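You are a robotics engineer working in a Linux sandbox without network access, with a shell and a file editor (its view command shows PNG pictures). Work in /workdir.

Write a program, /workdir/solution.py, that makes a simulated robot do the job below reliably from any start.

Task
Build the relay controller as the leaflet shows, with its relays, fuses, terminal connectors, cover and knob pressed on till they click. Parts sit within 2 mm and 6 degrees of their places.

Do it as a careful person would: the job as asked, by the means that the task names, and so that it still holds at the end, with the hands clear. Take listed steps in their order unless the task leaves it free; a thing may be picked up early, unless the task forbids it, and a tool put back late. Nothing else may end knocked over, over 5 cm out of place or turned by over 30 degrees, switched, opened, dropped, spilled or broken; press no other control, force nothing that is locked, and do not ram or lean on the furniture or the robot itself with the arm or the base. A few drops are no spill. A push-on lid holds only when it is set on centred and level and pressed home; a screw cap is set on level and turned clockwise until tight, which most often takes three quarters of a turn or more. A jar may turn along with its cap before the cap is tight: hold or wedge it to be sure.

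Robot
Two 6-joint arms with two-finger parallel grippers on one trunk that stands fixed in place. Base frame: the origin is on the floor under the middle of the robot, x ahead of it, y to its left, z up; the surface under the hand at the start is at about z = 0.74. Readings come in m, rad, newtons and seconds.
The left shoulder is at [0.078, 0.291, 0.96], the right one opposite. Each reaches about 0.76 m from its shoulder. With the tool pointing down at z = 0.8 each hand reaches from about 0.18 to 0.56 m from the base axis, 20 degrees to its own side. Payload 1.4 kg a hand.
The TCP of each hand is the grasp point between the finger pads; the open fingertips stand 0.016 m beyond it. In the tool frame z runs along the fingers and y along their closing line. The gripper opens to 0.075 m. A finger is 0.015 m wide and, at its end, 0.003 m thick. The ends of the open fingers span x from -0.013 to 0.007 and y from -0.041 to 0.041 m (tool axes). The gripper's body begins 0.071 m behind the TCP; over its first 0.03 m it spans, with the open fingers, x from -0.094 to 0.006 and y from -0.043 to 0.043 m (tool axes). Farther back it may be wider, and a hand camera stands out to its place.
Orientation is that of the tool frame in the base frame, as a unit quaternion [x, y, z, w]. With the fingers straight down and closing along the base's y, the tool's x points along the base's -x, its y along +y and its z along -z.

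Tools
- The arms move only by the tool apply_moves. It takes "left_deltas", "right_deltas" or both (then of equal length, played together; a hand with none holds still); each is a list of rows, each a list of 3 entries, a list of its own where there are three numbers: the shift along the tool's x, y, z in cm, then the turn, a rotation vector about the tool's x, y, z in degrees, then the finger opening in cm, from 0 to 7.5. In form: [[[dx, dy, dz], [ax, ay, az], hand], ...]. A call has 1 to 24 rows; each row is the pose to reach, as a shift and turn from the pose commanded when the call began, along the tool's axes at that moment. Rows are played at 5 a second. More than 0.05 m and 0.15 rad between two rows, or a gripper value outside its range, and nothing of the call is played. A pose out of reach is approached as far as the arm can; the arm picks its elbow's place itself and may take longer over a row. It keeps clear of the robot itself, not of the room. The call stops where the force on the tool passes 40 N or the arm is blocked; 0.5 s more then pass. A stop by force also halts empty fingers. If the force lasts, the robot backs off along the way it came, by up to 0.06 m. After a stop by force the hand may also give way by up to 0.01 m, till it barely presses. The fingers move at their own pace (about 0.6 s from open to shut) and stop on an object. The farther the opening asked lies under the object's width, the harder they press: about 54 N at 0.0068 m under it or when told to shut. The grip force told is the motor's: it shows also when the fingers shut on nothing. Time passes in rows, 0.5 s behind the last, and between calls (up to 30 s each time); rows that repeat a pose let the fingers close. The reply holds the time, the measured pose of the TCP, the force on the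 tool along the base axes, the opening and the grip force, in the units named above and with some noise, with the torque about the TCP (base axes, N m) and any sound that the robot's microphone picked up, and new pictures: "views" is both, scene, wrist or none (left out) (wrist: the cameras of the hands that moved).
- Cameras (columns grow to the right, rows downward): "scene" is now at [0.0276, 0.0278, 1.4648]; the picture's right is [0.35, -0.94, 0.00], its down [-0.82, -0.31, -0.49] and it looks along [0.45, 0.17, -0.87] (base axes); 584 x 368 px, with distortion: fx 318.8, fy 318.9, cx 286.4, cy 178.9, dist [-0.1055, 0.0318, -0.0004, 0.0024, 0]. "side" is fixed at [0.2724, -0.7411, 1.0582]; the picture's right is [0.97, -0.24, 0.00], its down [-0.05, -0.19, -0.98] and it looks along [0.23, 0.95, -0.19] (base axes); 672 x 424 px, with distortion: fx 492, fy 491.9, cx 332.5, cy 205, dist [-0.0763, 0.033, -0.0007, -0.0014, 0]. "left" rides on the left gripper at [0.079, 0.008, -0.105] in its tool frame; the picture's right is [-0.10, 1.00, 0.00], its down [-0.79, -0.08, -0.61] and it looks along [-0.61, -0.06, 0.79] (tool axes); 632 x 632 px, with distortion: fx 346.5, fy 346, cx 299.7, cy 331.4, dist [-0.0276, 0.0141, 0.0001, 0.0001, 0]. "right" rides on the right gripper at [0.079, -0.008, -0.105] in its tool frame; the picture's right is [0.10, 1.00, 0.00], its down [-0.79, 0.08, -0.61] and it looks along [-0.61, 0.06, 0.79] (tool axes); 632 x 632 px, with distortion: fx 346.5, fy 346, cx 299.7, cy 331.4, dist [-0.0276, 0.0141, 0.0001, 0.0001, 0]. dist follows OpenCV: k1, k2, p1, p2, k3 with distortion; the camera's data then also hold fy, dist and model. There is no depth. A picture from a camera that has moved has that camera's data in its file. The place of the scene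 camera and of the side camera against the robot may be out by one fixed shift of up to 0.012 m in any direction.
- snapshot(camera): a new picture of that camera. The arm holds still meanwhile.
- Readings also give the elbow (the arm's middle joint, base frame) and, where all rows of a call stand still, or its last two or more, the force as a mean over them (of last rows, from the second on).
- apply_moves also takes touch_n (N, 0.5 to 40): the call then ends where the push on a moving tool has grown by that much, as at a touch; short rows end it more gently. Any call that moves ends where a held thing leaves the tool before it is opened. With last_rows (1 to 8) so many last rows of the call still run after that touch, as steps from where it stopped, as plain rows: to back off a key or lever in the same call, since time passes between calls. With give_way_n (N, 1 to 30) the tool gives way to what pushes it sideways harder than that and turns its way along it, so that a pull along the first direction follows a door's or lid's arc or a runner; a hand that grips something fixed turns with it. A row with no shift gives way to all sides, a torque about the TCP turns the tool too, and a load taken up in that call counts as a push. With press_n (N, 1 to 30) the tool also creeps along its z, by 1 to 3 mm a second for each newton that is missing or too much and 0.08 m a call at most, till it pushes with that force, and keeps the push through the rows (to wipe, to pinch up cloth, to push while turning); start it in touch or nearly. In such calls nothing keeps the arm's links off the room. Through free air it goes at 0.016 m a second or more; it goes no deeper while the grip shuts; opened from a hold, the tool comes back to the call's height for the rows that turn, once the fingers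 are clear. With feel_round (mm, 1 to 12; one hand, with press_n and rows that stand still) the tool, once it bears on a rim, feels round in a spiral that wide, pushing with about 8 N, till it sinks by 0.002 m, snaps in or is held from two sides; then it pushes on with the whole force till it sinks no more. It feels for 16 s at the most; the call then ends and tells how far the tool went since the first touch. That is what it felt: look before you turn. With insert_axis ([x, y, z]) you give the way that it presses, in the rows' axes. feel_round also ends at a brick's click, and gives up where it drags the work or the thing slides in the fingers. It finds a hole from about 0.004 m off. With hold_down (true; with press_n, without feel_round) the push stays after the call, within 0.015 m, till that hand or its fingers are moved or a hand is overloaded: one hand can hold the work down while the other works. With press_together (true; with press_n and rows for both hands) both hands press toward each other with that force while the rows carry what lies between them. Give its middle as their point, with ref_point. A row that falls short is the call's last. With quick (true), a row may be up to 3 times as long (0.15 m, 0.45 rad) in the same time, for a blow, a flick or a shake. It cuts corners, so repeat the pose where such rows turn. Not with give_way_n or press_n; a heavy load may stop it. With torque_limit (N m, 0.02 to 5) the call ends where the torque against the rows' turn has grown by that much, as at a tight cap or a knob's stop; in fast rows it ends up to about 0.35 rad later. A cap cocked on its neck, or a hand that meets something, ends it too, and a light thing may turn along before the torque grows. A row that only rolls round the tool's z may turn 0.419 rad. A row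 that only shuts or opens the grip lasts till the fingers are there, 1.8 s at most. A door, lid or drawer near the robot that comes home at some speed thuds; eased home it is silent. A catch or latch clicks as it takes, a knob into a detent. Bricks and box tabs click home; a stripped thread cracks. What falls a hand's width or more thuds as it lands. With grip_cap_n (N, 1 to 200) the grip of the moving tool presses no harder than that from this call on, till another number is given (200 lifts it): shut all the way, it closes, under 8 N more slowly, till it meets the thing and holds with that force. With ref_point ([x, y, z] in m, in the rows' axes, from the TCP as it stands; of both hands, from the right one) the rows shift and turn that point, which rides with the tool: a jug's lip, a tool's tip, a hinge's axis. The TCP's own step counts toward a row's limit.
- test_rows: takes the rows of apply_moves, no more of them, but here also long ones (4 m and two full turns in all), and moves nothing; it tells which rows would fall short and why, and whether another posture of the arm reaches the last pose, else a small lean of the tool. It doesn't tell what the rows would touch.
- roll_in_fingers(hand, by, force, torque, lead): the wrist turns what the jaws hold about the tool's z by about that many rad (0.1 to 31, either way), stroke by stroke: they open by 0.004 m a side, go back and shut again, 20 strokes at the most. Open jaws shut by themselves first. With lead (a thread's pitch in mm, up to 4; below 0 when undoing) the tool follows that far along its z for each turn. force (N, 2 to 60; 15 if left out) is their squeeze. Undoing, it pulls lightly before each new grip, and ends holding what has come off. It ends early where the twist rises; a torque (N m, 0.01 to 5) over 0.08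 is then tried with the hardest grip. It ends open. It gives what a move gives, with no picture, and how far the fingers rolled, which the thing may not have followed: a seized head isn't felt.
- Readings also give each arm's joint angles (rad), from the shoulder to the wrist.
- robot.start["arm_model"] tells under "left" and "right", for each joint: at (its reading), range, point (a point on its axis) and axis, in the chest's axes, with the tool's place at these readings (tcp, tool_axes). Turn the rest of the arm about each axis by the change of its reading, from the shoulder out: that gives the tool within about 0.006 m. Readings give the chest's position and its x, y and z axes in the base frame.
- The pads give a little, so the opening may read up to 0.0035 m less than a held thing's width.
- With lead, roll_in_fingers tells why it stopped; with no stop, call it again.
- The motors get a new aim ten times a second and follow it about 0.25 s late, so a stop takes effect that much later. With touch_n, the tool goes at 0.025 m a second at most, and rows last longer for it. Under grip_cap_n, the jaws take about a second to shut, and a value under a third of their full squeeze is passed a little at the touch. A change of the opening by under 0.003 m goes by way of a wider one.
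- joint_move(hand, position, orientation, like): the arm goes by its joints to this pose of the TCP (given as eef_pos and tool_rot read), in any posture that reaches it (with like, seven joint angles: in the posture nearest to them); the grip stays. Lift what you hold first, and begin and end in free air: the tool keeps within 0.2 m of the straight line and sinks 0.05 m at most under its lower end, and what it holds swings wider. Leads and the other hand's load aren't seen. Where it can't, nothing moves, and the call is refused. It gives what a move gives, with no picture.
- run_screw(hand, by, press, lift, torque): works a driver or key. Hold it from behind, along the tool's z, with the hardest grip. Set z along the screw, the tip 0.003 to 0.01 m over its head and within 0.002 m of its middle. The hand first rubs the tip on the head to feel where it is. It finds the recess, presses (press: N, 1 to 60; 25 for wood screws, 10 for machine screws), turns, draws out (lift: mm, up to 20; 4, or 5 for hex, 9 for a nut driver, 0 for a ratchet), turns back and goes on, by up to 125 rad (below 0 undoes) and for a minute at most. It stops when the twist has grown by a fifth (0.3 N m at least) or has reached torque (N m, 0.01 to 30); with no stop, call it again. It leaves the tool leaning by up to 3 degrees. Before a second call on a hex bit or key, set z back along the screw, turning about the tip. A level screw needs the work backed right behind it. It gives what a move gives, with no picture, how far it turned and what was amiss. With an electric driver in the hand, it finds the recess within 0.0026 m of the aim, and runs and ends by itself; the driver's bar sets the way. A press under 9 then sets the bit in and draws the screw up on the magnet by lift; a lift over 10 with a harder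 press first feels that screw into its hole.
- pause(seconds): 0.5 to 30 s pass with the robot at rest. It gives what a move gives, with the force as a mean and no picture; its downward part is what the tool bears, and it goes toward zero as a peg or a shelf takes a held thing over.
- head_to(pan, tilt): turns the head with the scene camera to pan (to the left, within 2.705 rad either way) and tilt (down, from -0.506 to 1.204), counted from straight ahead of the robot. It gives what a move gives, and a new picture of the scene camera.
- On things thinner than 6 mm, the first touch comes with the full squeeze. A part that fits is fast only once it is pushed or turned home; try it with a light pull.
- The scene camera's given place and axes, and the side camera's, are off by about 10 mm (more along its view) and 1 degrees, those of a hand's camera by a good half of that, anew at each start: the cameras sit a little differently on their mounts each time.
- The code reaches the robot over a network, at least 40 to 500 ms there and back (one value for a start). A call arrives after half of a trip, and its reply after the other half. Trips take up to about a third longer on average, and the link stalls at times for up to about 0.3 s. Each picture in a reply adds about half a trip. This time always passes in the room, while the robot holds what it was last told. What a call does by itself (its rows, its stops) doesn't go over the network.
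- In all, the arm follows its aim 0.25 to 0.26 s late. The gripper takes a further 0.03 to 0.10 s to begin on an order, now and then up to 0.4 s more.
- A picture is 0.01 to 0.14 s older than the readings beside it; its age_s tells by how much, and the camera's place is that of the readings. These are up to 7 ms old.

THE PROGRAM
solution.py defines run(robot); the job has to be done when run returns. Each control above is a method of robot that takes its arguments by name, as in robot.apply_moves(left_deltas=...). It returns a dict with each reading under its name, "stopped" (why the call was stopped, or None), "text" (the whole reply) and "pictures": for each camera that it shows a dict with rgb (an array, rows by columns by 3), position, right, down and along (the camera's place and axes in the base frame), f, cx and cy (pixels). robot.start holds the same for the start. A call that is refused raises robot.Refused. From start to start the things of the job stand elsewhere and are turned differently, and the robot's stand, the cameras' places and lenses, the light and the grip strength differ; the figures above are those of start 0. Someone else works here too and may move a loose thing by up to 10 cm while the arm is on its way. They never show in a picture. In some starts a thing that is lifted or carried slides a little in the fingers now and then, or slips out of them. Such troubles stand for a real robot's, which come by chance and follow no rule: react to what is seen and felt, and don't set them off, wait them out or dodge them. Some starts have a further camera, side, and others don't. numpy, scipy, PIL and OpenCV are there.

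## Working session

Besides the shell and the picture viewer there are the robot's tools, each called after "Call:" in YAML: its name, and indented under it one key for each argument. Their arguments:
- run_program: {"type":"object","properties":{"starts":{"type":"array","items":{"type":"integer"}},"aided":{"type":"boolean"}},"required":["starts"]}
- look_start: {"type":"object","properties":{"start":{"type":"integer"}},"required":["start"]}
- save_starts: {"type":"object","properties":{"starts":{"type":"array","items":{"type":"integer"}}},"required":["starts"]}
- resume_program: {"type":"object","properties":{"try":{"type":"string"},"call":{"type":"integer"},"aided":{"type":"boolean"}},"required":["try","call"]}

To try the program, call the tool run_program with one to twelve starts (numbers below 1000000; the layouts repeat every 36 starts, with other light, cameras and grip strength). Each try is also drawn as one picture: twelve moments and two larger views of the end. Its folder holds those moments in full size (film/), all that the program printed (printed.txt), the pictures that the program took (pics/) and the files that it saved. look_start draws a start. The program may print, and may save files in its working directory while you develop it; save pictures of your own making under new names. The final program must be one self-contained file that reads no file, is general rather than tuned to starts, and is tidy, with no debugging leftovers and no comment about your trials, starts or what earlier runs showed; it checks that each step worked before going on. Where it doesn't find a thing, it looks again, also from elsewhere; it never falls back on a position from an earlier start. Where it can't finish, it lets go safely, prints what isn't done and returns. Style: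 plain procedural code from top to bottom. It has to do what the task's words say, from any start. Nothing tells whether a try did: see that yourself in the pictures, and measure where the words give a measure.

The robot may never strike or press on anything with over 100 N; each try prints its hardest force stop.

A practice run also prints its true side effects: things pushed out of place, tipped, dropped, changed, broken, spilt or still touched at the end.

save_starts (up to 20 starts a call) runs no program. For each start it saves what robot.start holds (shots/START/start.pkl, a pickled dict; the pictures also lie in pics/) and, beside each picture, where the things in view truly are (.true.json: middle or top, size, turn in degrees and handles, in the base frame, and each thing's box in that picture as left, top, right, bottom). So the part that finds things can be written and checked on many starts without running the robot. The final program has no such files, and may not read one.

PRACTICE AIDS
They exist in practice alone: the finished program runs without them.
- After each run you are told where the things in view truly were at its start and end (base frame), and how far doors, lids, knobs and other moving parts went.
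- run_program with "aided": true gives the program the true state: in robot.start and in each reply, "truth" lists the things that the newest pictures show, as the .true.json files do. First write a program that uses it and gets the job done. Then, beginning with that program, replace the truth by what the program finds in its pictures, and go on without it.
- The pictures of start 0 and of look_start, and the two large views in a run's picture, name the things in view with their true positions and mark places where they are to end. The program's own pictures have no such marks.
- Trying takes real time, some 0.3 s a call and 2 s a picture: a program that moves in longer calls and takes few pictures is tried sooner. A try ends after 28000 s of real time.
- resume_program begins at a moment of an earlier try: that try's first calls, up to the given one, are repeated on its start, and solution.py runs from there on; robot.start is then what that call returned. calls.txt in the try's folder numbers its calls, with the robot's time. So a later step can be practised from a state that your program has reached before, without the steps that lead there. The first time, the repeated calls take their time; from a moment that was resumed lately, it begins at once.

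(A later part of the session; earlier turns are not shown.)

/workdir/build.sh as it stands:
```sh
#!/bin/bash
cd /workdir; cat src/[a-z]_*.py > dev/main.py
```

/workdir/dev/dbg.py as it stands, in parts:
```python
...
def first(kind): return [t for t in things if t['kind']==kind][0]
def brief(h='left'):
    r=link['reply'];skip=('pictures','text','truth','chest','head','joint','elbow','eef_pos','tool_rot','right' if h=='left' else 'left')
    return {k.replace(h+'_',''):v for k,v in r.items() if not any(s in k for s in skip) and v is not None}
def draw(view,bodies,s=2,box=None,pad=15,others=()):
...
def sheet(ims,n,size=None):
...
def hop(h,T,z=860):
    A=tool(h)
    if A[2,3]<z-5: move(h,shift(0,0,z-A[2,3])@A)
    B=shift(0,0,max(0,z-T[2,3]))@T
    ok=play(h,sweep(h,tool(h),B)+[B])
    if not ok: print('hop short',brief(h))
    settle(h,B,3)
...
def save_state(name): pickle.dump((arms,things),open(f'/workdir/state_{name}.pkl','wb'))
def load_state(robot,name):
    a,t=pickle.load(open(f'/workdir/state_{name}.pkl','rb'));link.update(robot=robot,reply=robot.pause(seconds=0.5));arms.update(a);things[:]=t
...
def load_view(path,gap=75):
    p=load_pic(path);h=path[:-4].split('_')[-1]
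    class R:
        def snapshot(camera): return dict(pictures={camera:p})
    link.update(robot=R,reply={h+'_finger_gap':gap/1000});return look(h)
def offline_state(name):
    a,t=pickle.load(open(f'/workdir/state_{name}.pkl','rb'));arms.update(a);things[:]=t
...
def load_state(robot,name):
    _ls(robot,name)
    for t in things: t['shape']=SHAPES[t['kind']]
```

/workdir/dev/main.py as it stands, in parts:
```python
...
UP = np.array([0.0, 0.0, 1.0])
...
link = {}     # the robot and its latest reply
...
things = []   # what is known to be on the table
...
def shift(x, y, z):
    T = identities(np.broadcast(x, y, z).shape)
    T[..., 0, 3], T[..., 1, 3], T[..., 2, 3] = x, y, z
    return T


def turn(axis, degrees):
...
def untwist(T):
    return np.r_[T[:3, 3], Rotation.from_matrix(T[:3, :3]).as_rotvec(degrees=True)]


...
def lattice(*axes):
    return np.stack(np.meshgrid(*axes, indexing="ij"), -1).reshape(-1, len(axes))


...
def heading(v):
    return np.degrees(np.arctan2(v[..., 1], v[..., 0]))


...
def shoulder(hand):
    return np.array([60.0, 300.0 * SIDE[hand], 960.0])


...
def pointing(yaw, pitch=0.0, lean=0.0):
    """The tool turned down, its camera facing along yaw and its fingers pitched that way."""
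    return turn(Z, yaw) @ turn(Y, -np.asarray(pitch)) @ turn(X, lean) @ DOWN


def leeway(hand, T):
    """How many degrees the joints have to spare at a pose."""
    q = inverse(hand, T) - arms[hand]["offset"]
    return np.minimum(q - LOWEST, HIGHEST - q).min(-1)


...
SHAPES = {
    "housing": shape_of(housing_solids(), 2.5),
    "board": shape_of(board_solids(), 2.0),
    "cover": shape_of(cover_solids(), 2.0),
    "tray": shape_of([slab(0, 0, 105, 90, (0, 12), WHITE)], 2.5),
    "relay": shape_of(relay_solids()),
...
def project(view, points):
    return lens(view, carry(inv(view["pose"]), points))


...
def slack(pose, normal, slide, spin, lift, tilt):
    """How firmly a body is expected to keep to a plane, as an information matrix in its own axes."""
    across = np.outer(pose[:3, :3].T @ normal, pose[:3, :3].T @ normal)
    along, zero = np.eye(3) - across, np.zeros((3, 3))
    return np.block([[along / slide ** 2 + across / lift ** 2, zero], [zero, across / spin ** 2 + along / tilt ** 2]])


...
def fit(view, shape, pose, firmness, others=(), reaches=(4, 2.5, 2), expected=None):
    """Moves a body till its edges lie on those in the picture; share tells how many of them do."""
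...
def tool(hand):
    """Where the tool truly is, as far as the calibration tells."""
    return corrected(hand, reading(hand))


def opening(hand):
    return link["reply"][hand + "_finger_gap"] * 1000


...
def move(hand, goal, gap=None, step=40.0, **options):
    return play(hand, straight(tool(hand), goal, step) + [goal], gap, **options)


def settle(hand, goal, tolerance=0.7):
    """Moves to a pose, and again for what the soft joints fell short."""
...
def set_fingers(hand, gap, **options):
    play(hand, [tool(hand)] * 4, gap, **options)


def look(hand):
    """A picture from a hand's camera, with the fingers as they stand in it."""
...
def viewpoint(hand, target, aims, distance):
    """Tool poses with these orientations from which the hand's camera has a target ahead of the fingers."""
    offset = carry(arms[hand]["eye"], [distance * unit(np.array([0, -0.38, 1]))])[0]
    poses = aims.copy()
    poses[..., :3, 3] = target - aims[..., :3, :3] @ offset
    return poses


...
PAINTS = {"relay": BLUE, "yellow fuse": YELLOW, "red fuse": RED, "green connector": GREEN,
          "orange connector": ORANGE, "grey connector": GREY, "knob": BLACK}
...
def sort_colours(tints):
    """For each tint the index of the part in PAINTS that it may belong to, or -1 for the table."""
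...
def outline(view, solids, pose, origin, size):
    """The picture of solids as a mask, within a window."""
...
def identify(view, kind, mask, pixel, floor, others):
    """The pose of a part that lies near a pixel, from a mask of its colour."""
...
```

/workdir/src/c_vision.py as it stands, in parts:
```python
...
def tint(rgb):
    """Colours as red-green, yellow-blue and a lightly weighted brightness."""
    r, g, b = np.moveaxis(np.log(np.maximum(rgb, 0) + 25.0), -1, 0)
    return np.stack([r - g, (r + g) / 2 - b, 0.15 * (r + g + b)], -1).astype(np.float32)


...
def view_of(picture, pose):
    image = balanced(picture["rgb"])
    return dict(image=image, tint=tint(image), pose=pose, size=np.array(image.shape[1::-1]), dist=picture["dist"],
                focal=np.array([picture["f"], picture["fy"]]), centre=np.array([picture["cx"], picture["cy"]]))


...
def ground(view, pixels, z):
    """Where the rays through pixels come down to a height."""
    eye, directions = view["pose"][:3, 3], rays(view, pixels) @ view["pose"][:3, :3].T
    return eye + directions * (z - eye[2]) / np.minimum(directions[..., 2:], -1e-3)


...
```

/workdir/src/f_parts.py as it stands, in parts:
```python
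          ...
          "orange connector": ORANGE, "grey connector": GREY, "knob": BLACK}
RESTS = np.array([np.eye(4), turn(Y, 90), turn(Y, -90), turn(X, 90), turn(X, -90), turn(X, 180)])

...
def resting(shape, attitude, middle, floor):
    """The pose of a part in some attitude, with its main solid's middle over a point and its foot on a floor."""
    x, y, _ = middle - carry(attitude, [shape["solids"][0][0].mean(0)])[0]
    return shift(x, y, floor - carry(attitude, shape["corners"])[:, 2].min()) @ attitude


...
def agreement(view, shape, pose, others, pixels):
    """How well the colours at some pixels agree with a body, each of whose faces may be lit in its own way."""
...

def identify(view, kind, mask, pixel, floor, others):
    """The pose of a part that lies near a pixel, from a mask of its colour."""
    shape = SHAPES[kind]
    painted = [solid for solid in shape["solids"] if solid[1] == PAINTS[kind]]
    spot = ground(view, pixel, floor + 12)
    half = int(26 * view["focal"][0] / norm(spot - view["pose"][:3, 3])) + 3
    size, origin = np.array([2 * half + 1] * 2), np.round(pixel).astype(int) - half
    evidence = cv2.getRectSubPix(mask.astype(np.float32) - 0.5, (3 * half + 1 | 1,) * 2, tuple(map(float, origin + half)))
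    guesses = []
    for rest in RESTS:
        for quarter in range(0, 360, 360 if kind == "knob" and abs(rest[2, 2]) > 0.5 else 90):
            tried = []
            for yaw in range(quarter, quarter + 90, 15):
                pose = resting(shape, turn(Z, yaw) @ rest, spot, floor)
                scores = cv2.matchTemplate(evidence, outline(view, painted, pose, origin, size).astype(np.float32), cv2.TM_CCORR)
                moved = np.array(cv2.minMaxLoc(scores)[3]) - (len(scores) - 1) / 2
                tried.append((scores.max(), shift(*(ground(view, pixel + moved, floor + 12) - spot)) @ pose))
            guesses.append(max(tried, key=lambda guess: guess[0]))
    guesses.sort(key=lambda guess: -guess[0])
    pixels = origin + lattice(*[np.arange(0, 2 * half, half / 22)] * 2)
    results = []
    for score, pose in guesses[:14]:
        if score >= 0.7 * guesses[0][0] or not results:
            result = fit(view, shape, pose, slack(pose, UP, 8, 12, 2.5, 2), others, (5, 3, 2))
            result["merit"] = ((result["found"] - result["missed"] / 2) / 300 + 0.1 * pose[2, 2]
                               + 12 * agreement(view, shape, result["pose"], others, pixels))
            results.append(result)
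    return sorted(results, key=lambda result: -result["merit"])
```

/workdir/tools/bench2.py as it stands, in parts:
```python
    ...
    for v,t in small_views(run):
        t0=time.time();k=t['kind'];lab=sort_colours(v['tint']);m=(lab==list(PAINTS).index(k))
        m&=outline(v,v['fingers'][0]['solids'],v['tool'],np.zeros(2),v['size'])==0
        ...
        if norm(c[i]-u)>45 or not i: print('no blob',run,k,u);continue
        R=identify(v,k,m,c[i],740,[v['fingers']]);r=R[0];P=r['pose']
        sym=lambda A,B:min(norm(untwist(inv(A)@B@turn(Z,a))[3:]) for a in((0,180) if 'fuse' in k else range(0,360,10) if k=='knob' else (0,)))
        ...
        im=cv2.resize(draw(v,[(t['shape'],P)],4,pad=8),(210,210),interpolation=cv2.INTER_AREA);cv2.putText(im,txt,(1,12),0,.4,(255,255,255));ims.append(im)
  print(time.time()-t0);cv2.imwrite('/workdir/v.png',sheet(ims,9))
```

View /workdir/v.png

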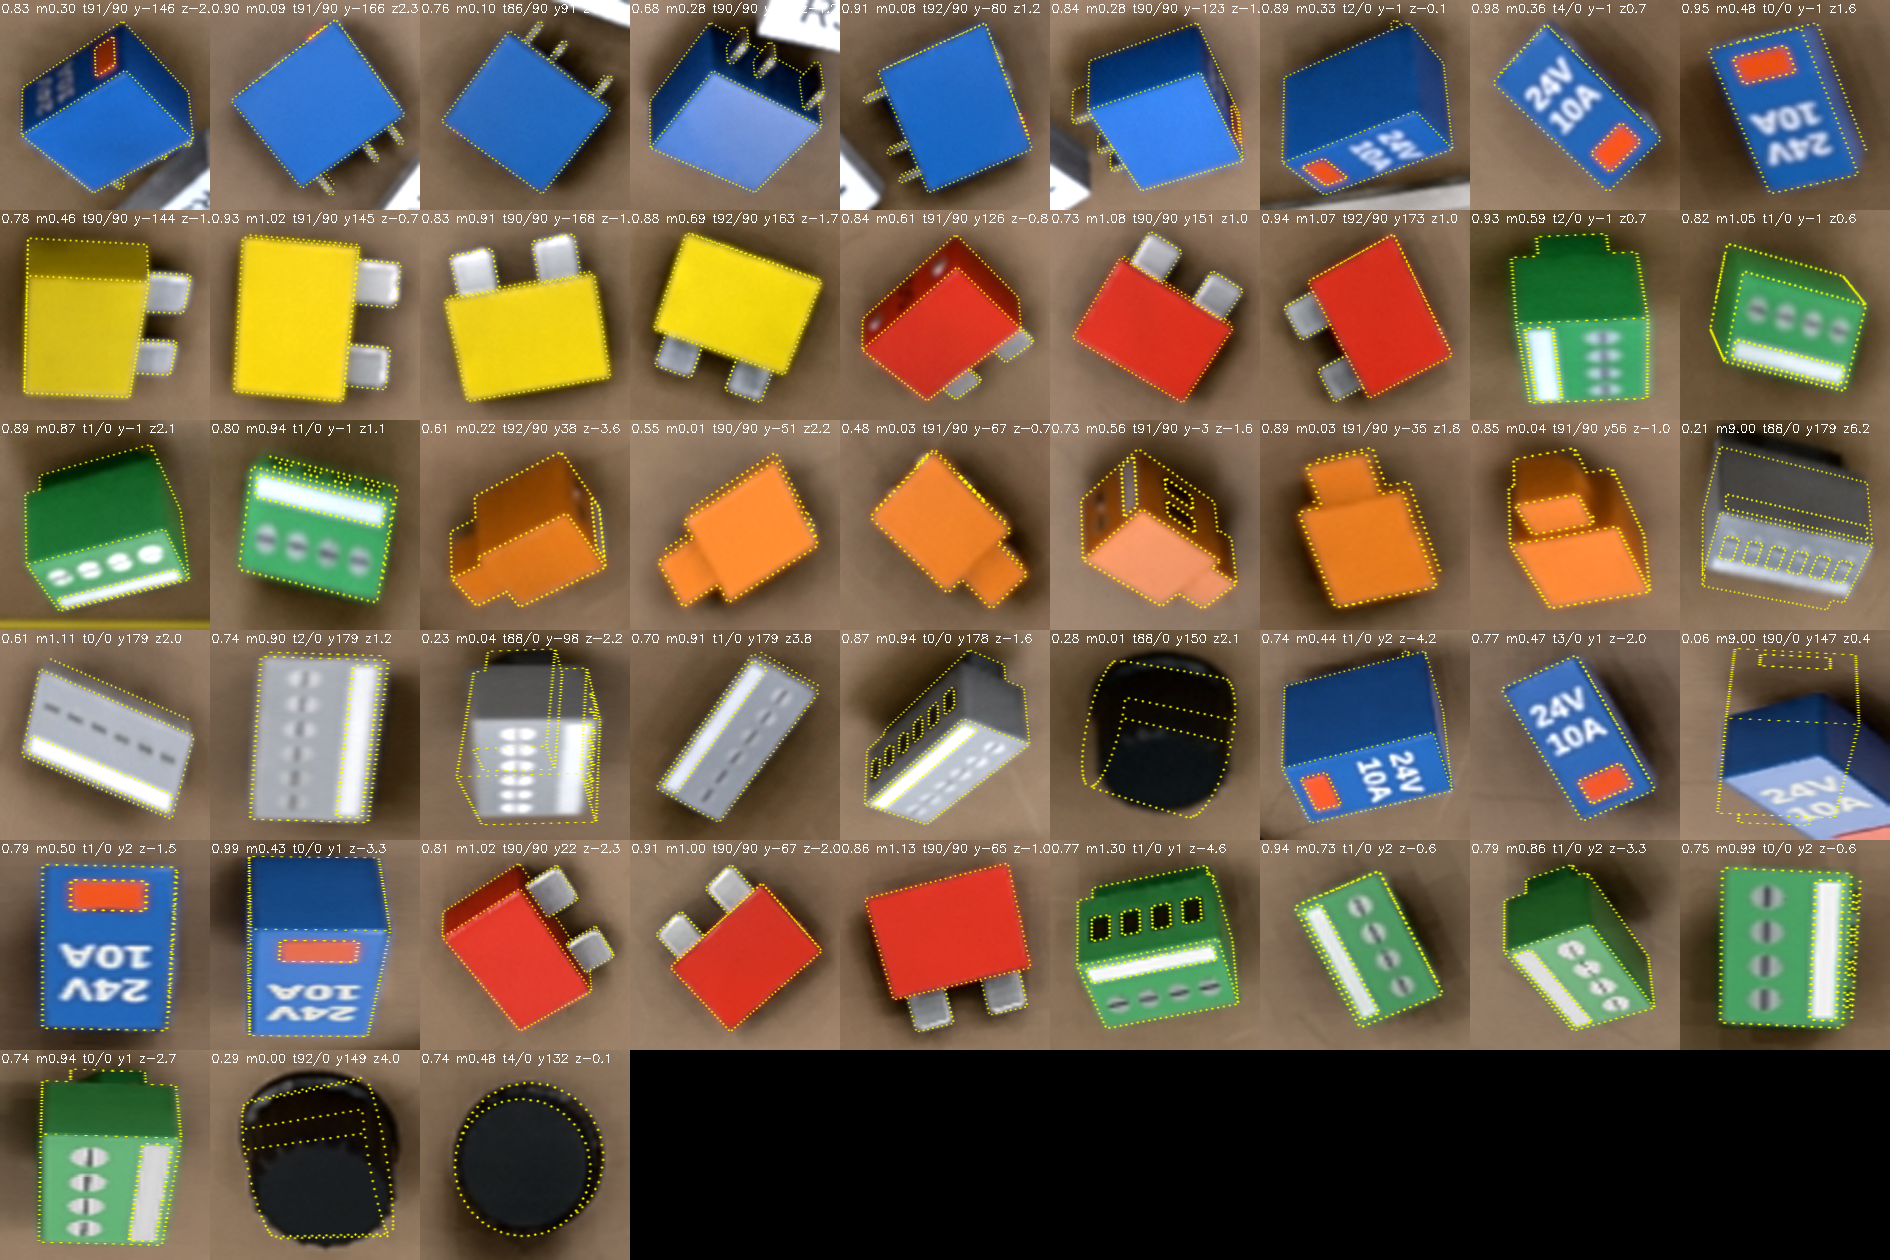

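```bash
cd /workdir; cat >> dev/dbg.py <<'E'
def blob_near(v,k,c,minarea=150):
    lab=sort_colours(v['tint']);i=list(PAINTS).index(k);m=(lab==i) if i<5 else (lab>=5)
    m&=outline(v,v['fingers'][0]['solids'],v['tool'],np.zeros(2),v['size'])==0
    n,l,st,cs=cv2.connectedComponentsWithStats(cv2.morphologyEx(m.astype(np.uint8),cv2.MORPH_OPEN,np.ones((3,3))))
    u=project(v,[c])[0];j=min([j for j in range(1,n) if st[j,4]>minarea],key=lambda j:norm(cs[j]-u));return m,cs[j]
def find_part(h,k,xy,d=190,roll=0):
    c=np.array([*xy,750.]);hop(h,viewpoint(h,c,pointing(heading(c-shoulder(h))+roll),d),800)
    v=look(h);m,px=blob_near(v,k,c);r=identify(v,k,m,px,740,[v['fingers']])[0]
    print('found',k,round(r['share'],2),untwist(r['pose']));return dict(kind=k,shape=SHAPES[k],pose=r['pose'])
def pick(h,t,G,gap):
    T=t['pose']@G;hop(h,T,810);set_fingers(h,gap);settle(h,shift(0,0,15)@T,1.5)
    v=look(h);r=fit(v,t['shape'],t['pose'],slack(t['pose'],UP,4,4,2,1),[v['fingers']],(8,5,3,2));print(' pre',round(r['share'],2),untwist(inv(t['pose'])@r['pose']));t['pose']=r['pose']
    T=t['pose']@G;settle(h,T,1);set_fingers(h,0);print(' grip',brief());move(h,shift(0,0,50)@T)
def in_hand(v,t,G,others=()):
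    P=v['tool']@inv(G);r=fit(v,t['shape'],P,slack(P,v['tool'][:3,1],3,5,1,1.5),[v['fingers']]+list(others),(8,5,3,2))
    print(' in hand',round(r['share'],2),untwist(inv(P)@r['pose']));t['pose']=r['pose'];return inv(r['pose'])@v['tool']
def board_fit(v,others=()):
    B=first('board');r=fit(v,B['shape'],B['pose'],slack(B['pose'],UP,4,2,2,1),[v['fingers']]+list(others),(8,5,3,2))
    print(' board',round(r['share'],2),untwist(inv(B['pose'])@r['pose']));B['pose']=r['pose']
def bodies(ts): return [(t['shape'],t['pose']) for t in ts]
E
cat > solution.py <<'E'
import sys; sys.path.insert(0,'/workdir/dev')
from dbg import *
def run(robot):
    load_state(robot,'c');h='left';B=first('board');H=first('housing');seated=[H]
    for xy,x,off in(((360,64),-3,(0,0)),((418,75),-24,(2.0,0))):
        t=find_part(h,'relay',xy);seat=shift(x,0,1)
        G=max([shift(0,0,20+16)@pointing(f) for f in(0,180)],key=lambda G:min(leeway(h,t['pose']@G),leeway(h,B['pose']@seat@G)))
        print(untwist(G));pick(h,t,G,42)
        hop(h,B['pose']@seat@G,850)
        for z in(25,14):
            settle(h,shift(0,0,z)@B['pose']@seat@G,1);v=look(h);G=in_hand(v,t,G,bodies(seated+[B]));board_fit(v,bodies(seated+[t]))
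        cv2.imwrite(f'hover{x}.png',draw(v,bodies([B,t]),2,others=[v['fingers']]))
        T=B['pose']@seat@shift(*off,0)@G;settle(h,shift(0,0,12)@T,.6)
        for z in(8,6,4,2,0,-2,-4,-6,-8):
            ok=move(h,shift(0,0,z)@T);print(z,untwist(inv(B['pose']@seat)@tool(h)@inv(G)),brief())
            if not ok: break
        print(link['reply']['text'][-900:])
        set_fingers(h,42);move(h,shift(0,0,25)@tool(h));v=look(h);t['pose']=B['pose']@seat;board_fit(v,bodies(seated+[t]))
        P=B['pose']@seat;r=fit(v,t['shape'],P,slack(P,UP,2,3,4,3),[v['fingers']]+bodies(seated+[B]),(8,5,3,2));print('seated',r['share'],untwist(inv(P)@r['pose']));seated.append(t);things.append(t)
    save_state('d')
E
```

```text
(no output)
```

Call:
resume_program:
  try: "011_start24"
  call: 176

```text
start 24: the program ran to its end; ended at 380 s after 106 calls; force stops 0; side effects: none; picture: runs/012_start24/film.png
truly, at the start (base frame, m): grey controller housing middle [0.318, 0.168, 0.751], turned 3.0 degrees; green controller board middle [0.322, 0.513, 0.768], turned -93.0 degrees; blue plug-in relay middle [0.36, 0.064, 0.756], turned -28.0 degrees; blue plug-in relay middle [0.418, 0.075, 0.756], turned -72.0 degrees; blue plug-in relay middle [0.251, -0.013, 0.756], turned 126.0 degrees; blue plug-in relay middle [0.609, -0.032, 0.756], turned 130.0 degrees; yellow blade fuse middle [0.541, -0.26, 0.744], turned 22.0 degrees; red blade fuse middle [0.48, 0.041, 0.744], turned -96.0 degrees; green terminal connector middle [0.5, 0.103, 0.752], turned -106.0 degrees; green terminal connector middle [0.22, -0.269, 0.752], turned -159.0 degrees; green terminal connector middle [0.409, -0.294, 0.752], turned 49.0 degrees; orange terminal connector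 middle [0.532, -0.098, 0.752], turned 151.0 degrees; grey terminal connector middle [0.335, -0.323, 0.752], turned -79.0 degrees; grey controller cover middle [0.546, 0.308, 0.758], turned 99.0 degrees; black knob middle [0.371, 0.004, 0.748], turned -88.0 degrees; white parts tray middle [0.38, -0.15, 0.746], turned -90.0 degrees
truly, at the end (base frame, m): grey controller housing middle [0.409, 0.241, 0.751], turned 89.0 degrees; green controller board middle [0.408, 0.241, 0.777], turned 89.0 degrees; blue plug-in relay middle [0.36, 0.064, 0.756], turned -28.0 degrees; blue plug-in relay middle [0.251, -0.013, 0.756], turned 126.0 degrees; blue plug-in relay middle [0.609, -0.032, 0.756], turned 130.0 degrees; yellow blade fuse middle [0.541, -0.26, 0.744], turned 22.0 degrees; green terminal connector middle [0.5, 0.103, 0.752], turned -106.0 degrees; green terminal connector middle [0.22, -0.269, 0.752], turned -159.0 degrees; green terminal connector middle [0.409, -0.294, 0.752], turned 49.0 degrees; orange terminal connector middle [0.532, -0.098, 0.752], turned 151.0 degrees; grey terminal connector middle [0.335, -0.323, 0.752], turned -79.0 degrees; grey controller cover middle [0.546, 0.308, 0.758], turned 99.0 degrees; black knob middle [0.371, 0.004, 0.748], turned -88.0 degrees; leaflet middle [0.764, 0.102, 0.873], turned -85.0 degrees; white parts tray middle [0.38, -0.15, 0.746], turned -90.0 degrees
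m and 0.087 rad)', 'the left forearm leant on something, up to 36 N': '', 'hardest press of base, trunk or arm so far': '35 N', 'stops so far': 1, 'stopped in row 24 (left hand)': 'the arm was blocked; the commanded pose is now the measured one'}
 pre 0.0 [-0.  0.  0. -0.  0. -0.]
 grip {'clock': 353.4, 'force': [1.7, -0.4, 2.1], 'mean force': [2.11, -0.94, 2.0], 'torque': [0.0, 0.0, -0.02], 'finger_gap': 0.0001, 'grasp_force': 41.0, 'the left forearm leant on something, up to 13 N': '', 'hardest press of base, trunk or arm so far': '35 N', 'stops so far': 1}
hop short {'clock': 355.7, 'force': [-2.3, 1.7, 1.7], 'torque': [0.05, -0.03, 0.01], 'finger_gap': 0.0001, 'grasp_force': 40.8, 'left hand out of reach, approached as far as the arm can': 'row 3 (row 3: joint 2, 3 at its end (1 is at the shoulder); short by 0.016 m and 0.087 rad)', 'the left forearm leant on something, up to 9 N': '', 'hardest press of base, trunk or arm so far': '35 N', 'stops so far': 1}
 in hand 0.01 [ 0.2  0.   0.1 -0.   0.3  0. ]
 board 0.0 [-0.  0.  0. -0.  0.  0.]
 in hand 0.0 [ 0. -0.  0. -0.  0.  0.]
 board 0.0 [-0.  0.  0. -0.  0.  0.]
8 [-262.8 -254.4  231.3   29.8  153.6   60.6] {'clock': 376.6, 'force': [-1.2, 0.2, 1.2], 'torque': [0.06, 0.0, 0.02], 'finger_gap': 0.0001, 'grasp_force': 40.5, 'left hand out of reach, approached as far as the arm can': 'row 1 (row 1: joint 2, 3 at its end (1 is at the shoulder); short by 0.019 m and 0.122 rad)', 'hardest press of base, trunk or arm so far': '35 N', 'stops so far': 1}

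left_torque: [0.06, 0.0, 0.02]
left_finger_gap: 0.0001
left_grasp_force: 40.5
left_joint angles: [0.602, 2.012, 0.0, 0.049, -1.311, 1.581, -1.705]
left_elbow: [0.2722, 0.1532, 0.8466]
left hand out of reach, approached as far as the arm can: row 1 (row 1: joint 2, 3 at its end (1 is at the shoulder); short by 0.019 m and 0.122 rad)
right_eef_pos: [0.1997, -0.4807, 0.9519]
right_tool_rot: [0.422, 0.907, -0.001, -0.003]
right_force: [0.2, 0.1, -0.1]
right_torque: [0.0, -0.04, 0.01]
right_finger_gap: 0.0751
right_grasp_force: 0.1
right_joint angles: [-0.902, 0.012, 0.0, 1.925, 1.208, 1.576, -0.031]
right_elbow: [0.0751, -0.3156, 1.2241]
left joints allow a turn about the tool's z of: [0.0, 0.0]
chest position: [0.0001, -0.0, 0.9601]
chest axes: [[1.0, 0.0, 0.0], [0.0, 1.0, 0.0], [0.0, 0.0, 1.0]]
head pan, tilt: [0.309, 1.141]
hardest press of base, trunk or arm so far: 35 N
stops so far: 1
 board 0.0 [-0.  0.  0. -0.  0.  0.]
seated 0.0 [ 0.  0.  0. -0.  0.  0.]
```

```bash
cd /workdir; cut -c1-330 runs/012_start24/printed.txt | head -60; ls runs/012_start24 runs/012_start24/pics
```

```text
found relay 0.52 [ 363.2   71.7  774.9 -172.6   40.8   -1.9]
[  0.   0.  36. 180.  -0.   0.]
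hop short {'clock': 268.4, 'force': [-0.1, -0.2, 0.3], 'torque': [0.0, 0.0, 0.01], 'finger_gap': 0.0463, 'grasp_force': 0.1, 'left hand out of reach, approached as far as the arm can': 'row 6 (row 6: joint 4 at its end (1 is at the shoulder); short by 0.016 m and 0.14 rad)'}
 pre 0.1 [-2.4  2.   0.7 -0.4 -0.1 -0.8]
 grip {'clock': 286.5, 'force': [-0.6, 0.2, 0.5], 'mean force': [-0.33, 0.04, -0.1], 'torque': [-0.01, 0.0, -0.02], 'finger_gap': 0.0, 'grasp_force': 40.7}
 in hand 0.03 [-2.2 -0.2  0.7 -0.1 -5.2 -0.2]
 board 0.79 [-1.5  0.4  0.9  0.5 -0.3 -0.8]
 in hand 0.03 [-1.7 -0.4  0.8  0.1 -1.7  0. ]
 board 0.73 [ 0.9 -0.3 -0.7 -0.1  0.2  0.2]
8 [-0.8 -0.9 11.8 -0.5  0.2 -0.1] {'clock': 312.4, 'force': [-0.7, 0.7, 0.0], 'torque': [-0.01, 0.04, -0.01], 'finger_gap': 0.0, 'grasp_force': 41.2}
6 [-0.5  0.1  6.2  0.1  0.1 -0.2] {'clock': 313.6, 'force': [-1.0, 0.2, 0.0], 'torque': [0.0, 0.06, 0.0], 'finger_gap': 0.0, 'grasp_force': 40.7}
4 [-0.8 -1.1  4.6 -0.1  0.1 -0.1] {'clock': 314.7, 'force': [0.8, 0.1, 0.2], 'torque': [0.0, 0.02, -0.02], 'finger_gap': 0.0, 'grasp_force': 40.5}
2 [ 0.2 -0.   2.7 -0.1  0.1 -0. ] {'clock': 315.9, 'force': [-0.6, -0.7, 0.5], 'torque': [0.01, 0.02, 0.01], 'finger_gap': 0.0, 'grasp_force': 40.7}
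0 [ 0.6  0.6 -1.3  0.2  0.1  0.1] {'clock': 317.1, 'force': [-0.5, 0.1, 0.1], 'torque': [0.03, -0.01, 0.0], 'finger_gap': 0.0, 'grasp_force': 40.5}
-2 [ 0.5  1.5 -3.1  0.4 -0.2 -0.1] {'clock': 318.2, 'force': [-0.6, 0.3, -0.7], 'torque': [0.0, -0.03, 0.01], 'finger_gap': 0.0, 'grasp_force': 40.9}
-4 [ 0.5 -1.6 -3.6 -0.2 -0.1  0.1] {'clock': 319.3, 'force': [-0.3, 0.2, 0.5], 'torque': [0.02, 0.01, -0.02], 'finger_gap': 0.0, 'grasp_force': 40.9}
-6 [ 0.4 -0.6 -5.3 -0.4 -0.   0. ] {'clock': 320.5, 'force': [0.0, 0.3, -0.1], 'torque': [-0.01, 0.01, 0.01], 'finger_gap': 0.0, 'grasp_force': 40.8}
-8 [ 0.1  1.  -8.1  0.1 -0.  -0.1] {'clock': 321.6, 'force': [-1.0, 0.3, 0.3], 'torque': [0.01, 0.0, -0.02], 'finger_gap': 0.0, 'grasp_force': 40.5}
clock: 321.6
left_eef_pos: [0.406, 0.2462, 0.7777]
left_tool_rot: [0.698, 0.711, -0.065, 0.062]
left_force: [-1.0, 0.3, 0.3]
left_torque: [0.01, 0.0, -0.02]
left_finger_gap: 0.0
left_grasp_force: 40.5
left_joint angles: [0.192, 0.55, 0.0, 1.957, 0.604, 1.395, -1.358]
left_elbow: [0.215, 0.2694, 1.1857]
right_eef_pos: [0.1997, -0.4807, 0.9519]
right_tool_rot: [0.422, 0.907, -0.001, -0.004]
right_force: [-0.6, 0.4, 0.3]
right_torque: [-0.02, 0.01, 0.02]
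right_finger_gap: 0.0751
right_grasp_force: 0.2
right_joint angles: [-0.902, 0.012, 0.0, 1.925, 1.208, 1.576, -0.031]
right_elbow: [0.0751, -0.3156, 1.2241]
left joints allow a turn about the tool's z of: [0.698, -3.491]
chest position: [0.0001, -0.0, 0.9601]
chest axes: [[1.0, 0.0, 0.0], [0.0, 1.0, 0.0], [0.0, 0.0, 1.0]]
head pan, tilt: [0.309, 1.141]
 board 0.77 [-1.4  0.4  0.2 -0.1  0.2 -0.2]
seated 0.0703863139088157 [-0.8 -1.7  1.5  1.2 -0.9 -1. ]
found relay 0.43 [ 422.3   82.3  770.6  143.5 -105.1   -3.1]
[  0.   0.  36.   0. 180.   0.]
hop short {'stopped': 'stopped in row 24 (left hand): the arm was blocked; the commanded pose is now the measured one', 'clock': 335.1, 'force': [-1.6, 1.2, 1.8], 'torque': [-0.03, -0.04, 0.01], 'finger_gap': 0.042, 'grasp_force': 0.1, 'left hand out of reach, approached as far as the arm can': 'row 23 (row 23: joint 4 at its en
 pre 0.0 [-0.  0.  0. -0.  0. -0.]
 grip {'clock': 353.4, 'force': [1.7, -0.4, 2.1], 'mean force': [2.11, -0.94, 2.0], 'torque': [0.0, 0.0, -0.02], 'finger_gap': 0.0001, 'grasp_force': 41.0, 'the left forearm leant on something, up to 13 N': '', 'hardest press of base, trunk or arm so far': '35 N', 'stops so far': 1}
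hop short {'clock': 355.7, 'force': [-2.3, 1.7, 1.7], 'torque': [0.05, -0.03, 0.01], 'finger_gap': 0.0001, 'grasp_force': 40.8, 'left hand out of reach, approached as far as the arm can': 'row 3 (row 3: joint 2, 3 at its end (1 is at the shoulder); short by 0.016 m and 0.087 rad)', 'the left forearm leant on something, up to 9 N
 in hand 0.01 [ 0.2  0.   0.1 -0.   0.3  0. ]
 board 0.0 [-0.  0.  0. -0.  0.  0.]
 in hand 0.0 [ 0. -0.  0. -0.  0.  0.]
 board 0.0 [-0.  0.  0. -0.  0.  0.]
8 [-262.8 -254.4  231.3   29.8  153.6   60.6] {'clock': 376.6, 'force': [-1.2, 0.2, 1.2], 'torque': [0.06, 0.0, 0.02], 'finger_gap': 0.0001, 'grasp_force': 40.5, 'left hand out of reach, approached as far as the arm can': 'row 1 (row 1: joint 2, 3 at its end (1 is at the shoulder); short by 0.019 m and 0.122 rad)', 'hardest pres

left_torque: [0.06, 0.0, 0.02]
left_finger_gap: 0.0001
left_grasp_force: 40.5
left_joint angles: [0.602, 2.012, 0.0, 0.049, -1.311, 1.581, -1.705]
left_elbow: [0.2722, 0.1532, 0.8466]
left hand out of reach, approached as far as the arm can: row 1 (row 1: joint 2, 3 at its end (1 is at the shoulder); short by 0.019 m and 0.122 rad)
right_eef_pos: [0.1997, -0.4807, 0.9519]
runs/012_start24:
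calls.txt
film
film.png
hover-24.png
hover-3.png
pics
printed.txt
solution.py

runs/012_start24/pics:
213_left.json
213_left.png
217_left.json
217_left.png
231_left.json
231_left.png
248_left.json
248_left.png
255_left.json
255_left.png
273_left.json
273_left.png
276_left.json
276_left.png
290_left.json
290_left.png
310_left.json
310_left.png
316_left.json
316_left.png
326_left.json
326_left.png
```

View /workdir/runs/012_start24/film.png

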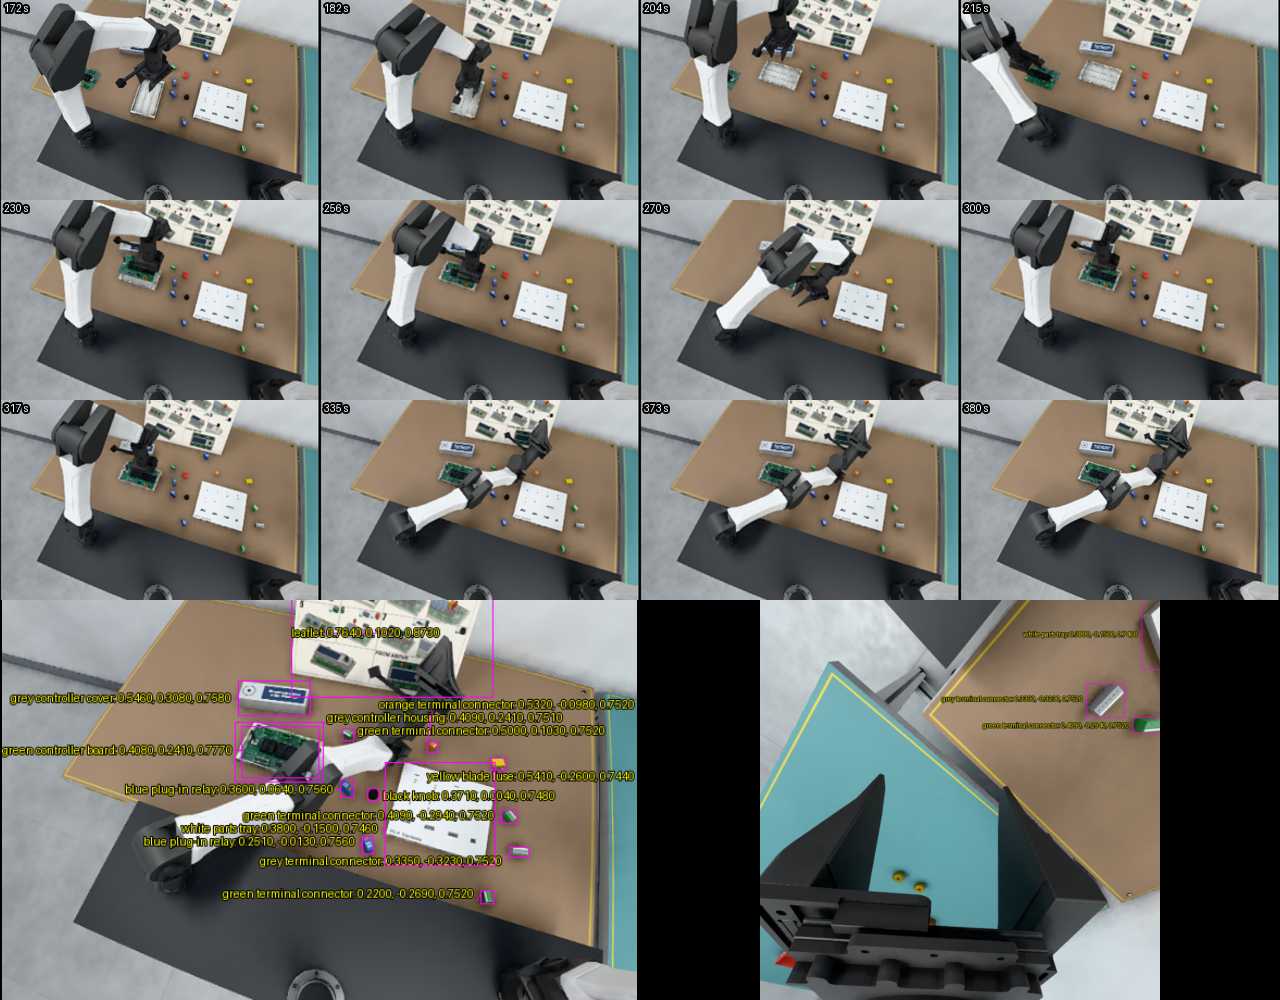

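```bash
cd /workdir; cat > tools/t1.py <<'E'
import sys; sys.path.insert(0,'/workdir/dev')
from dbg import *
offline_state('c');ims=[]
for n,xy in((213,(360,64)),(290,(418,75))):
    v=load_view(f'/workdir/runs/012_start24/pics/{n}_left.png',46);c=np.array([*xy,750.])
    m,px=blob_near(v,'relay',c);R=identify(v,'relay',m,px,740,[v['fingers']])
    for r in R: print(round(r['merit'],2),round(r['share'],2),r['found'],r['missed'],untwist(r['pose']))
    ims+=[draw(v,[(SHAPES['relay'],R[0]['pose'])],1,box=(0,0,632,632)),np.dstack([m*255]*3).astype(np.uint8)]
cv2.imwrite('v.png',sheet(ims,4,(450,450)))
E
python3 tools/t1.py
```

```text
9.46 0.95 164 0 [361.3  71.  736.5  -0.4  -0.4 -26.2]
9.19 0.59 160 49 [361.4  68.8 771.4 174.8 -41.9   0.3]
9.11 0.56 161 38 [361.6  72.9 738.3  -2.4  -3.7 154.1]
9.04 0.53 158 59 [361.4  68.8 771.4  41.9 174.8  -0.4]
8.86 0.48 132 69 [353.   52.2 752.3  26.4 114.  106.8]
8.81 0.52 141 63 [352.2  53.8 754.  -89.8  21.4 -25.4]
8.5 0.42 137 101 [ 371.1   87.5  753.4  -32.4 -106.2  115.4]
8.42 0.42 135 104 [371.2  87.2 753.   83.2 -25.2 -21.8]
5.52 0.2 78 172 [380.4  67.8 747.6   2.6 -89.8   2.7]
5.38 0.13 62 218 [ 380.7   65.9  745.9  123.3    3.1 -128.3]
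5.26 0.17 63 177 [ 342.4   64.9  747.2 -126.2   -3.  -126.4]
5.21 0.17 64 179 [342.4  65.  746.8  -1.8  89.8   1.9]
7.59 0.14 66 201 [ 819.8 -511.5  738.3    0.7    0.8   85.4]
7.53 0.11 51 211 [ 819.8 -510.4  738.7   -0.2   -0.    90.4]
7.29 0.09 44 217 [ 821.9 -509.1  739.1    0.1   -0.   -90.5]
7.23 0.08 38 228 [ 822.4 -511.5  738.3   -0.7    0.7  -95. ]
6.9 0.14 61 217 [ 823.1 -527.5  771.3  124.9 -129.1   -0.5]
6.88 0.15 64 216 [ 822.7 -526.8  771.6  121.1 -132.2   -1.3]
6.81 0.11 49 230 [ 822.5 -527.7  771.3 -131.2 -122.3    0.5]
6.79 0.11 49 229 [ 822.4 -527.9  771.2  127.4  127.1    0.3]
6.53 0.13 58 211 [ 839.1 -530.4  753.2  -70.1  -68.5   68.1]
6.49 0.14 60 205 [ 839.1 -531.1  753.    66.9  -72.2  -72.4]
6.49 0.13 60 211 [ 839.3 -530.6  753.    69.2  -70.1  -69.9]
6.44 0.15 61 221 [ 799.7 -526.   754.    71.1   66.9   66.3]
6.43 0.14 58 224 [ 801.  -529.9  753.   -69.1   69.5  -69.6]
6.4 0.13 55 228 [ 801.1 -530.2  752.9   69.1   69.2   69.4]
```

View /workdir/v.png

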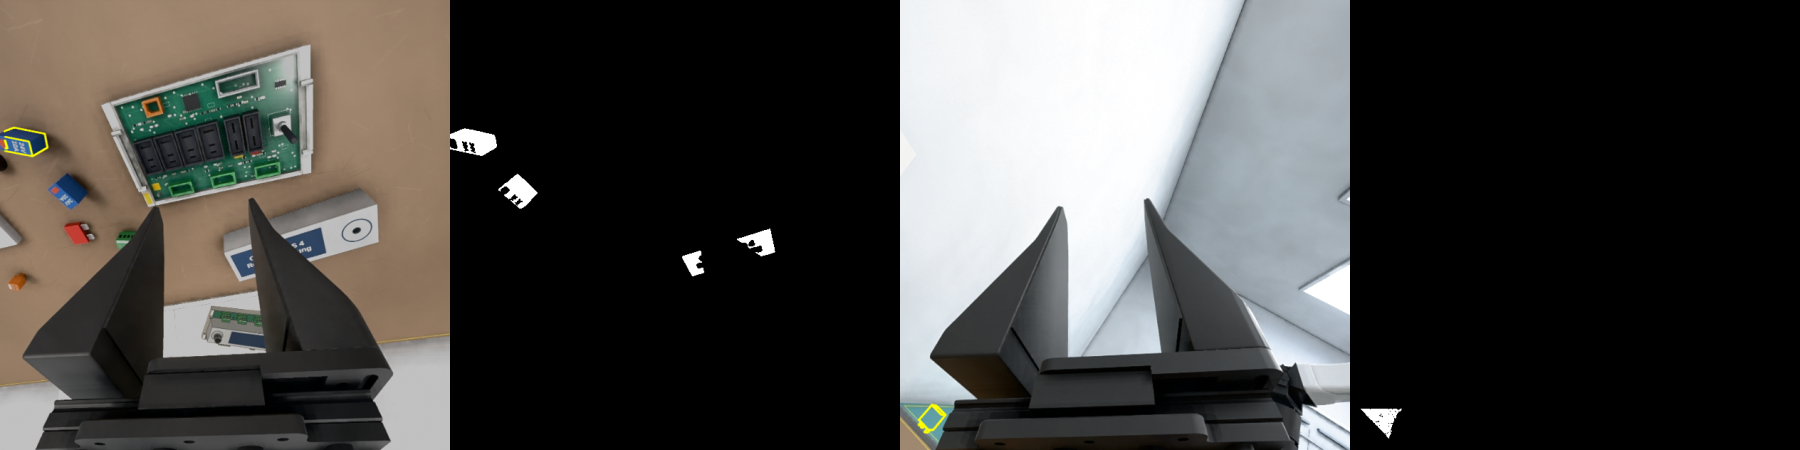

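```bash
cd /workdir; sed -i 's/((213,(360,64)),(290,(418,75)))/((217,(360,64)),(276,(418,75)))/; s/for r in R: print/for r in R[:4]: print/' tools/t1.py; python3 tools/t1.py
```

```text
10.74 0.52 193 96 [ 363.2   71.7  774.9 -172.6   40.8   -1.9]
10.5 0.42 162 130 [363.5  70.6 772.6  40.3 174.    6.6]
10.31 0.43 175 108 [ 422.3   82.3  770.6  143.5 -105.1   -3.1]
10.27 0.42 173 107 [ 421.2   82.3  771.8 -105.5 -144.9    1.1]
10.14 0.43 137 70 [440.7  88.4 751.  -60.3 -81.9  83.1]
10.1 0.35 126 91 [404.7  76.6 751.1  59.4  83.   81.5]
```

View /workdir/v.png

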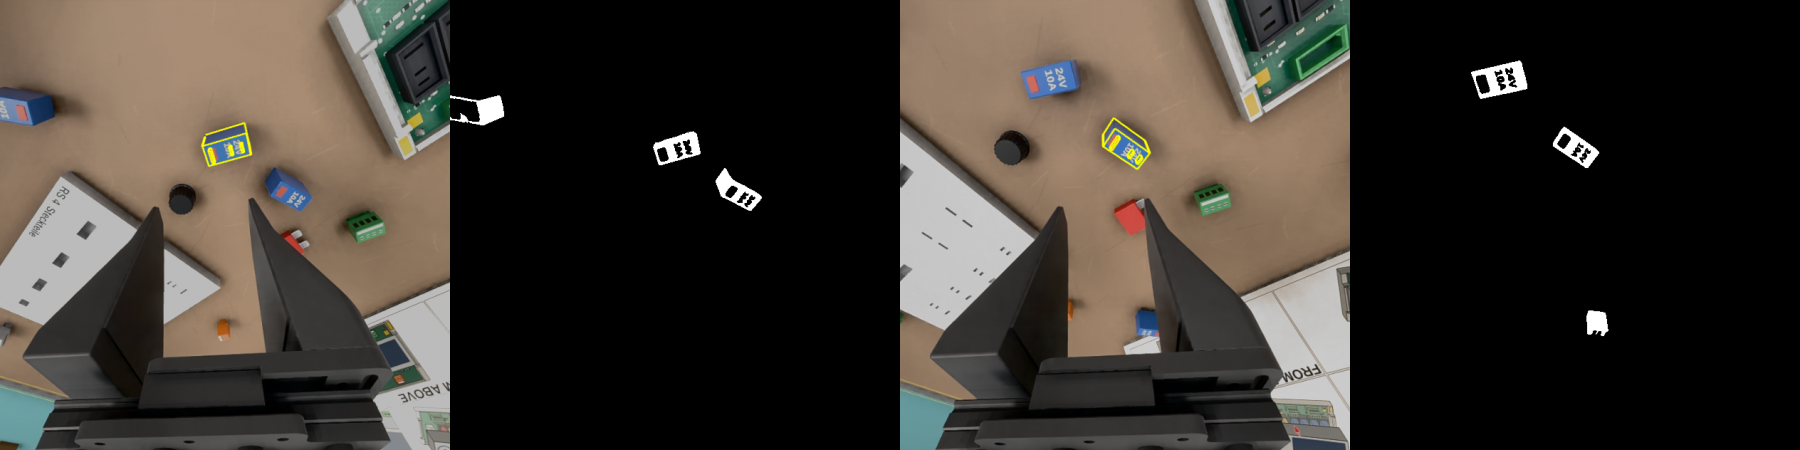

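```bash
cd /workdir; python3 - <<'E'
s=open('src/f_parts.py').read()
old=s[s.index('def identify'):]
new='''def identify(view, kind, pixel, floor, others):
    """The ways in which a part may lie near a pixel, the likeliest first."""
    shape, own = SHAPES[kind], list(PAINTS).index(kind)
    painted = [solid for solid in shape["solids"] if solid[1] == PAINTS[kind]]
    spot = ground(view, pixel, floor + 12)
    half = int(26 * view["focal"][0] / norm(spot - view["pose"][:3, 3])) + 3
    size, origin = np.array([2 * half + 1] * 2), np.round(pixel).astype(int) - half
    labels = view["labels"]
    evidence = np.select([labels == own, labels < 0, labels >= NEUTRAL], [1, -1, 0.8 if own >= NEUTRAL else 0.15], -0.1)
    evidence = cv2.getRectSubPix(evidence.astype(np.float32), (3 * half + 1 | 1,) * 2, tuple(map(float, origin + half)))
    guesses = []
    for rest in RESTS:
        for quarter in range(0, 360, 360 if kind == "knob" and abs(rest[2, 2]) > 0.5 else 90):
            tried = []
            for yaw in range(quarter, quarter + 90, 15):
                pose = resting(shape, turn(Z, yaw) @ rest, spot, floor)
                scores = cv2.matchTemplate(evidence, outline(view, painted, pose, origin, size).astype(np.float32), cv2.TM_CCORR)
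                moved = np.array(cv2.minMaxLoc(scores)[3]) - (len(scores) - 1) / 2
                tried.append((scores.max(), shift(*(ground(view, pixel + moved, floor + 12) - spot)) @ pose))
            guesses.append(max(tried, key=lambda guess: guess[0]))
    pixels, best = origin + lattice(*[np.arange(0, 2 * half, half / 22)] * 2), max(score for score, _ in guesses)
    results = []
    for score, pose in guesses:
        if score >= 0.7 * best or pose[2, 2] > 0.5:
            result = fit(view, shape, pose, slack(pose, UP, 8, 12, 2.5, 2), others, (5, 3, 2))
            result["merit"] = (result["share"] + 0.15 * pose[2, 2]
                               + 12 * agreement(view, shape, result["pose"], others, pixels))
            results.append(result)
    return sorted(results, key=lambda result: -result["merit"])
'''
s=s.replace(old,new).replace('RESTS = np','NEUTRAL = 5   # from this index on, the paints have no hue\nRESTS = np')
open('src/f_parts.py','w').write(s)
s=open('src/c_vision.py').read()
s=s.replace('''    return dict(image=image, tint=tint(image), pose=pose,''','''    tints = tint(image)
    return dict(image=image, tint=tints, labels=sort_colours(tints), pose=pose,''')
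open('src/c_vision.py','w').write(s)
s=open('dev/dbg.py').read()
s=s.replace("identify(v,k,m,px,740","identify(v,k,px,740").replace("lab=sort_colours(v['tint']);i=","lab=v['labels'];i=")
s=s.replace("""    B=shift(0,0,max(0,z-T[2,3]))@T
""","""    B=shift(0,0,max(0,z-T[2,3]))@T
    assert leeway(h,B)>0 and leeway(h,T)>0 and T[2,2]<-.5,(leeway(h,B),leeway(h,T),T)
""").replace("""set_fingers(h,0);print(' grip',brief());""","""set_fingers(h,0);print(' grip',brief());assert opening(h)>4;""")
open('dev/dbg.py','w').write(s)
s=open('tools/bench2.py').read()
s=s.replace("m=(lab==list(PAINTS).index(k))","i=list(PAINTS).index(k);m=(lab==i) if i<5 else lab>=5").replace("identify(v,k,m,c[i]","identify(v,k,c[i]").replace("sheet(ims,9)","sheet(ims,10,(170,170))")
open('tools/bench2.py','w').write(s)
E
sed -i "s/identify(v,'relay',m,px/identify(v,'relay',px/" tools/t1.py
./build.sh; export OMP_NUM_THREADS=1 OPENBLAS_NUM_THREADS=1; python3 tools/t1.py; time python3 tools/bench2.py 006_start7 005_start24
```

```text
11.35 0.82 169 1 [363.5  71.9 737.8  -0.5  -0.5 -27.4]
10.87 0.52 117 52 [363.6  71.9 737.5  -0.8   0.6 152.4]
10.73 0.52 193 96 [ 363.2   71.7  775.  -172.6   40.9   -1.9]
10.61 0.45 113 46 [356.4  56.1 752.5 -88.9  20.4 -22.9]
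11.28 0.92 210 9 [420.2  82.3 735.4  -0.6   0.3 -72.1]
10.78 0.6 165 56 [420.3  82.3 735.1   0.4   0.8 107.8]
10.28 0.43 174 109 [ 422.3   82.3  770.6  143.5 -105.1   -3.1]
10.24 0.42 173 107 [ 421.2   82.3  771.8 -105.5 -145.     1.1]
no blob 006_start7 green connector [301.1 249.6]
0.27675294876098633
real	0m28.113s
user	0m25.919s
sys	0m1.712s
```

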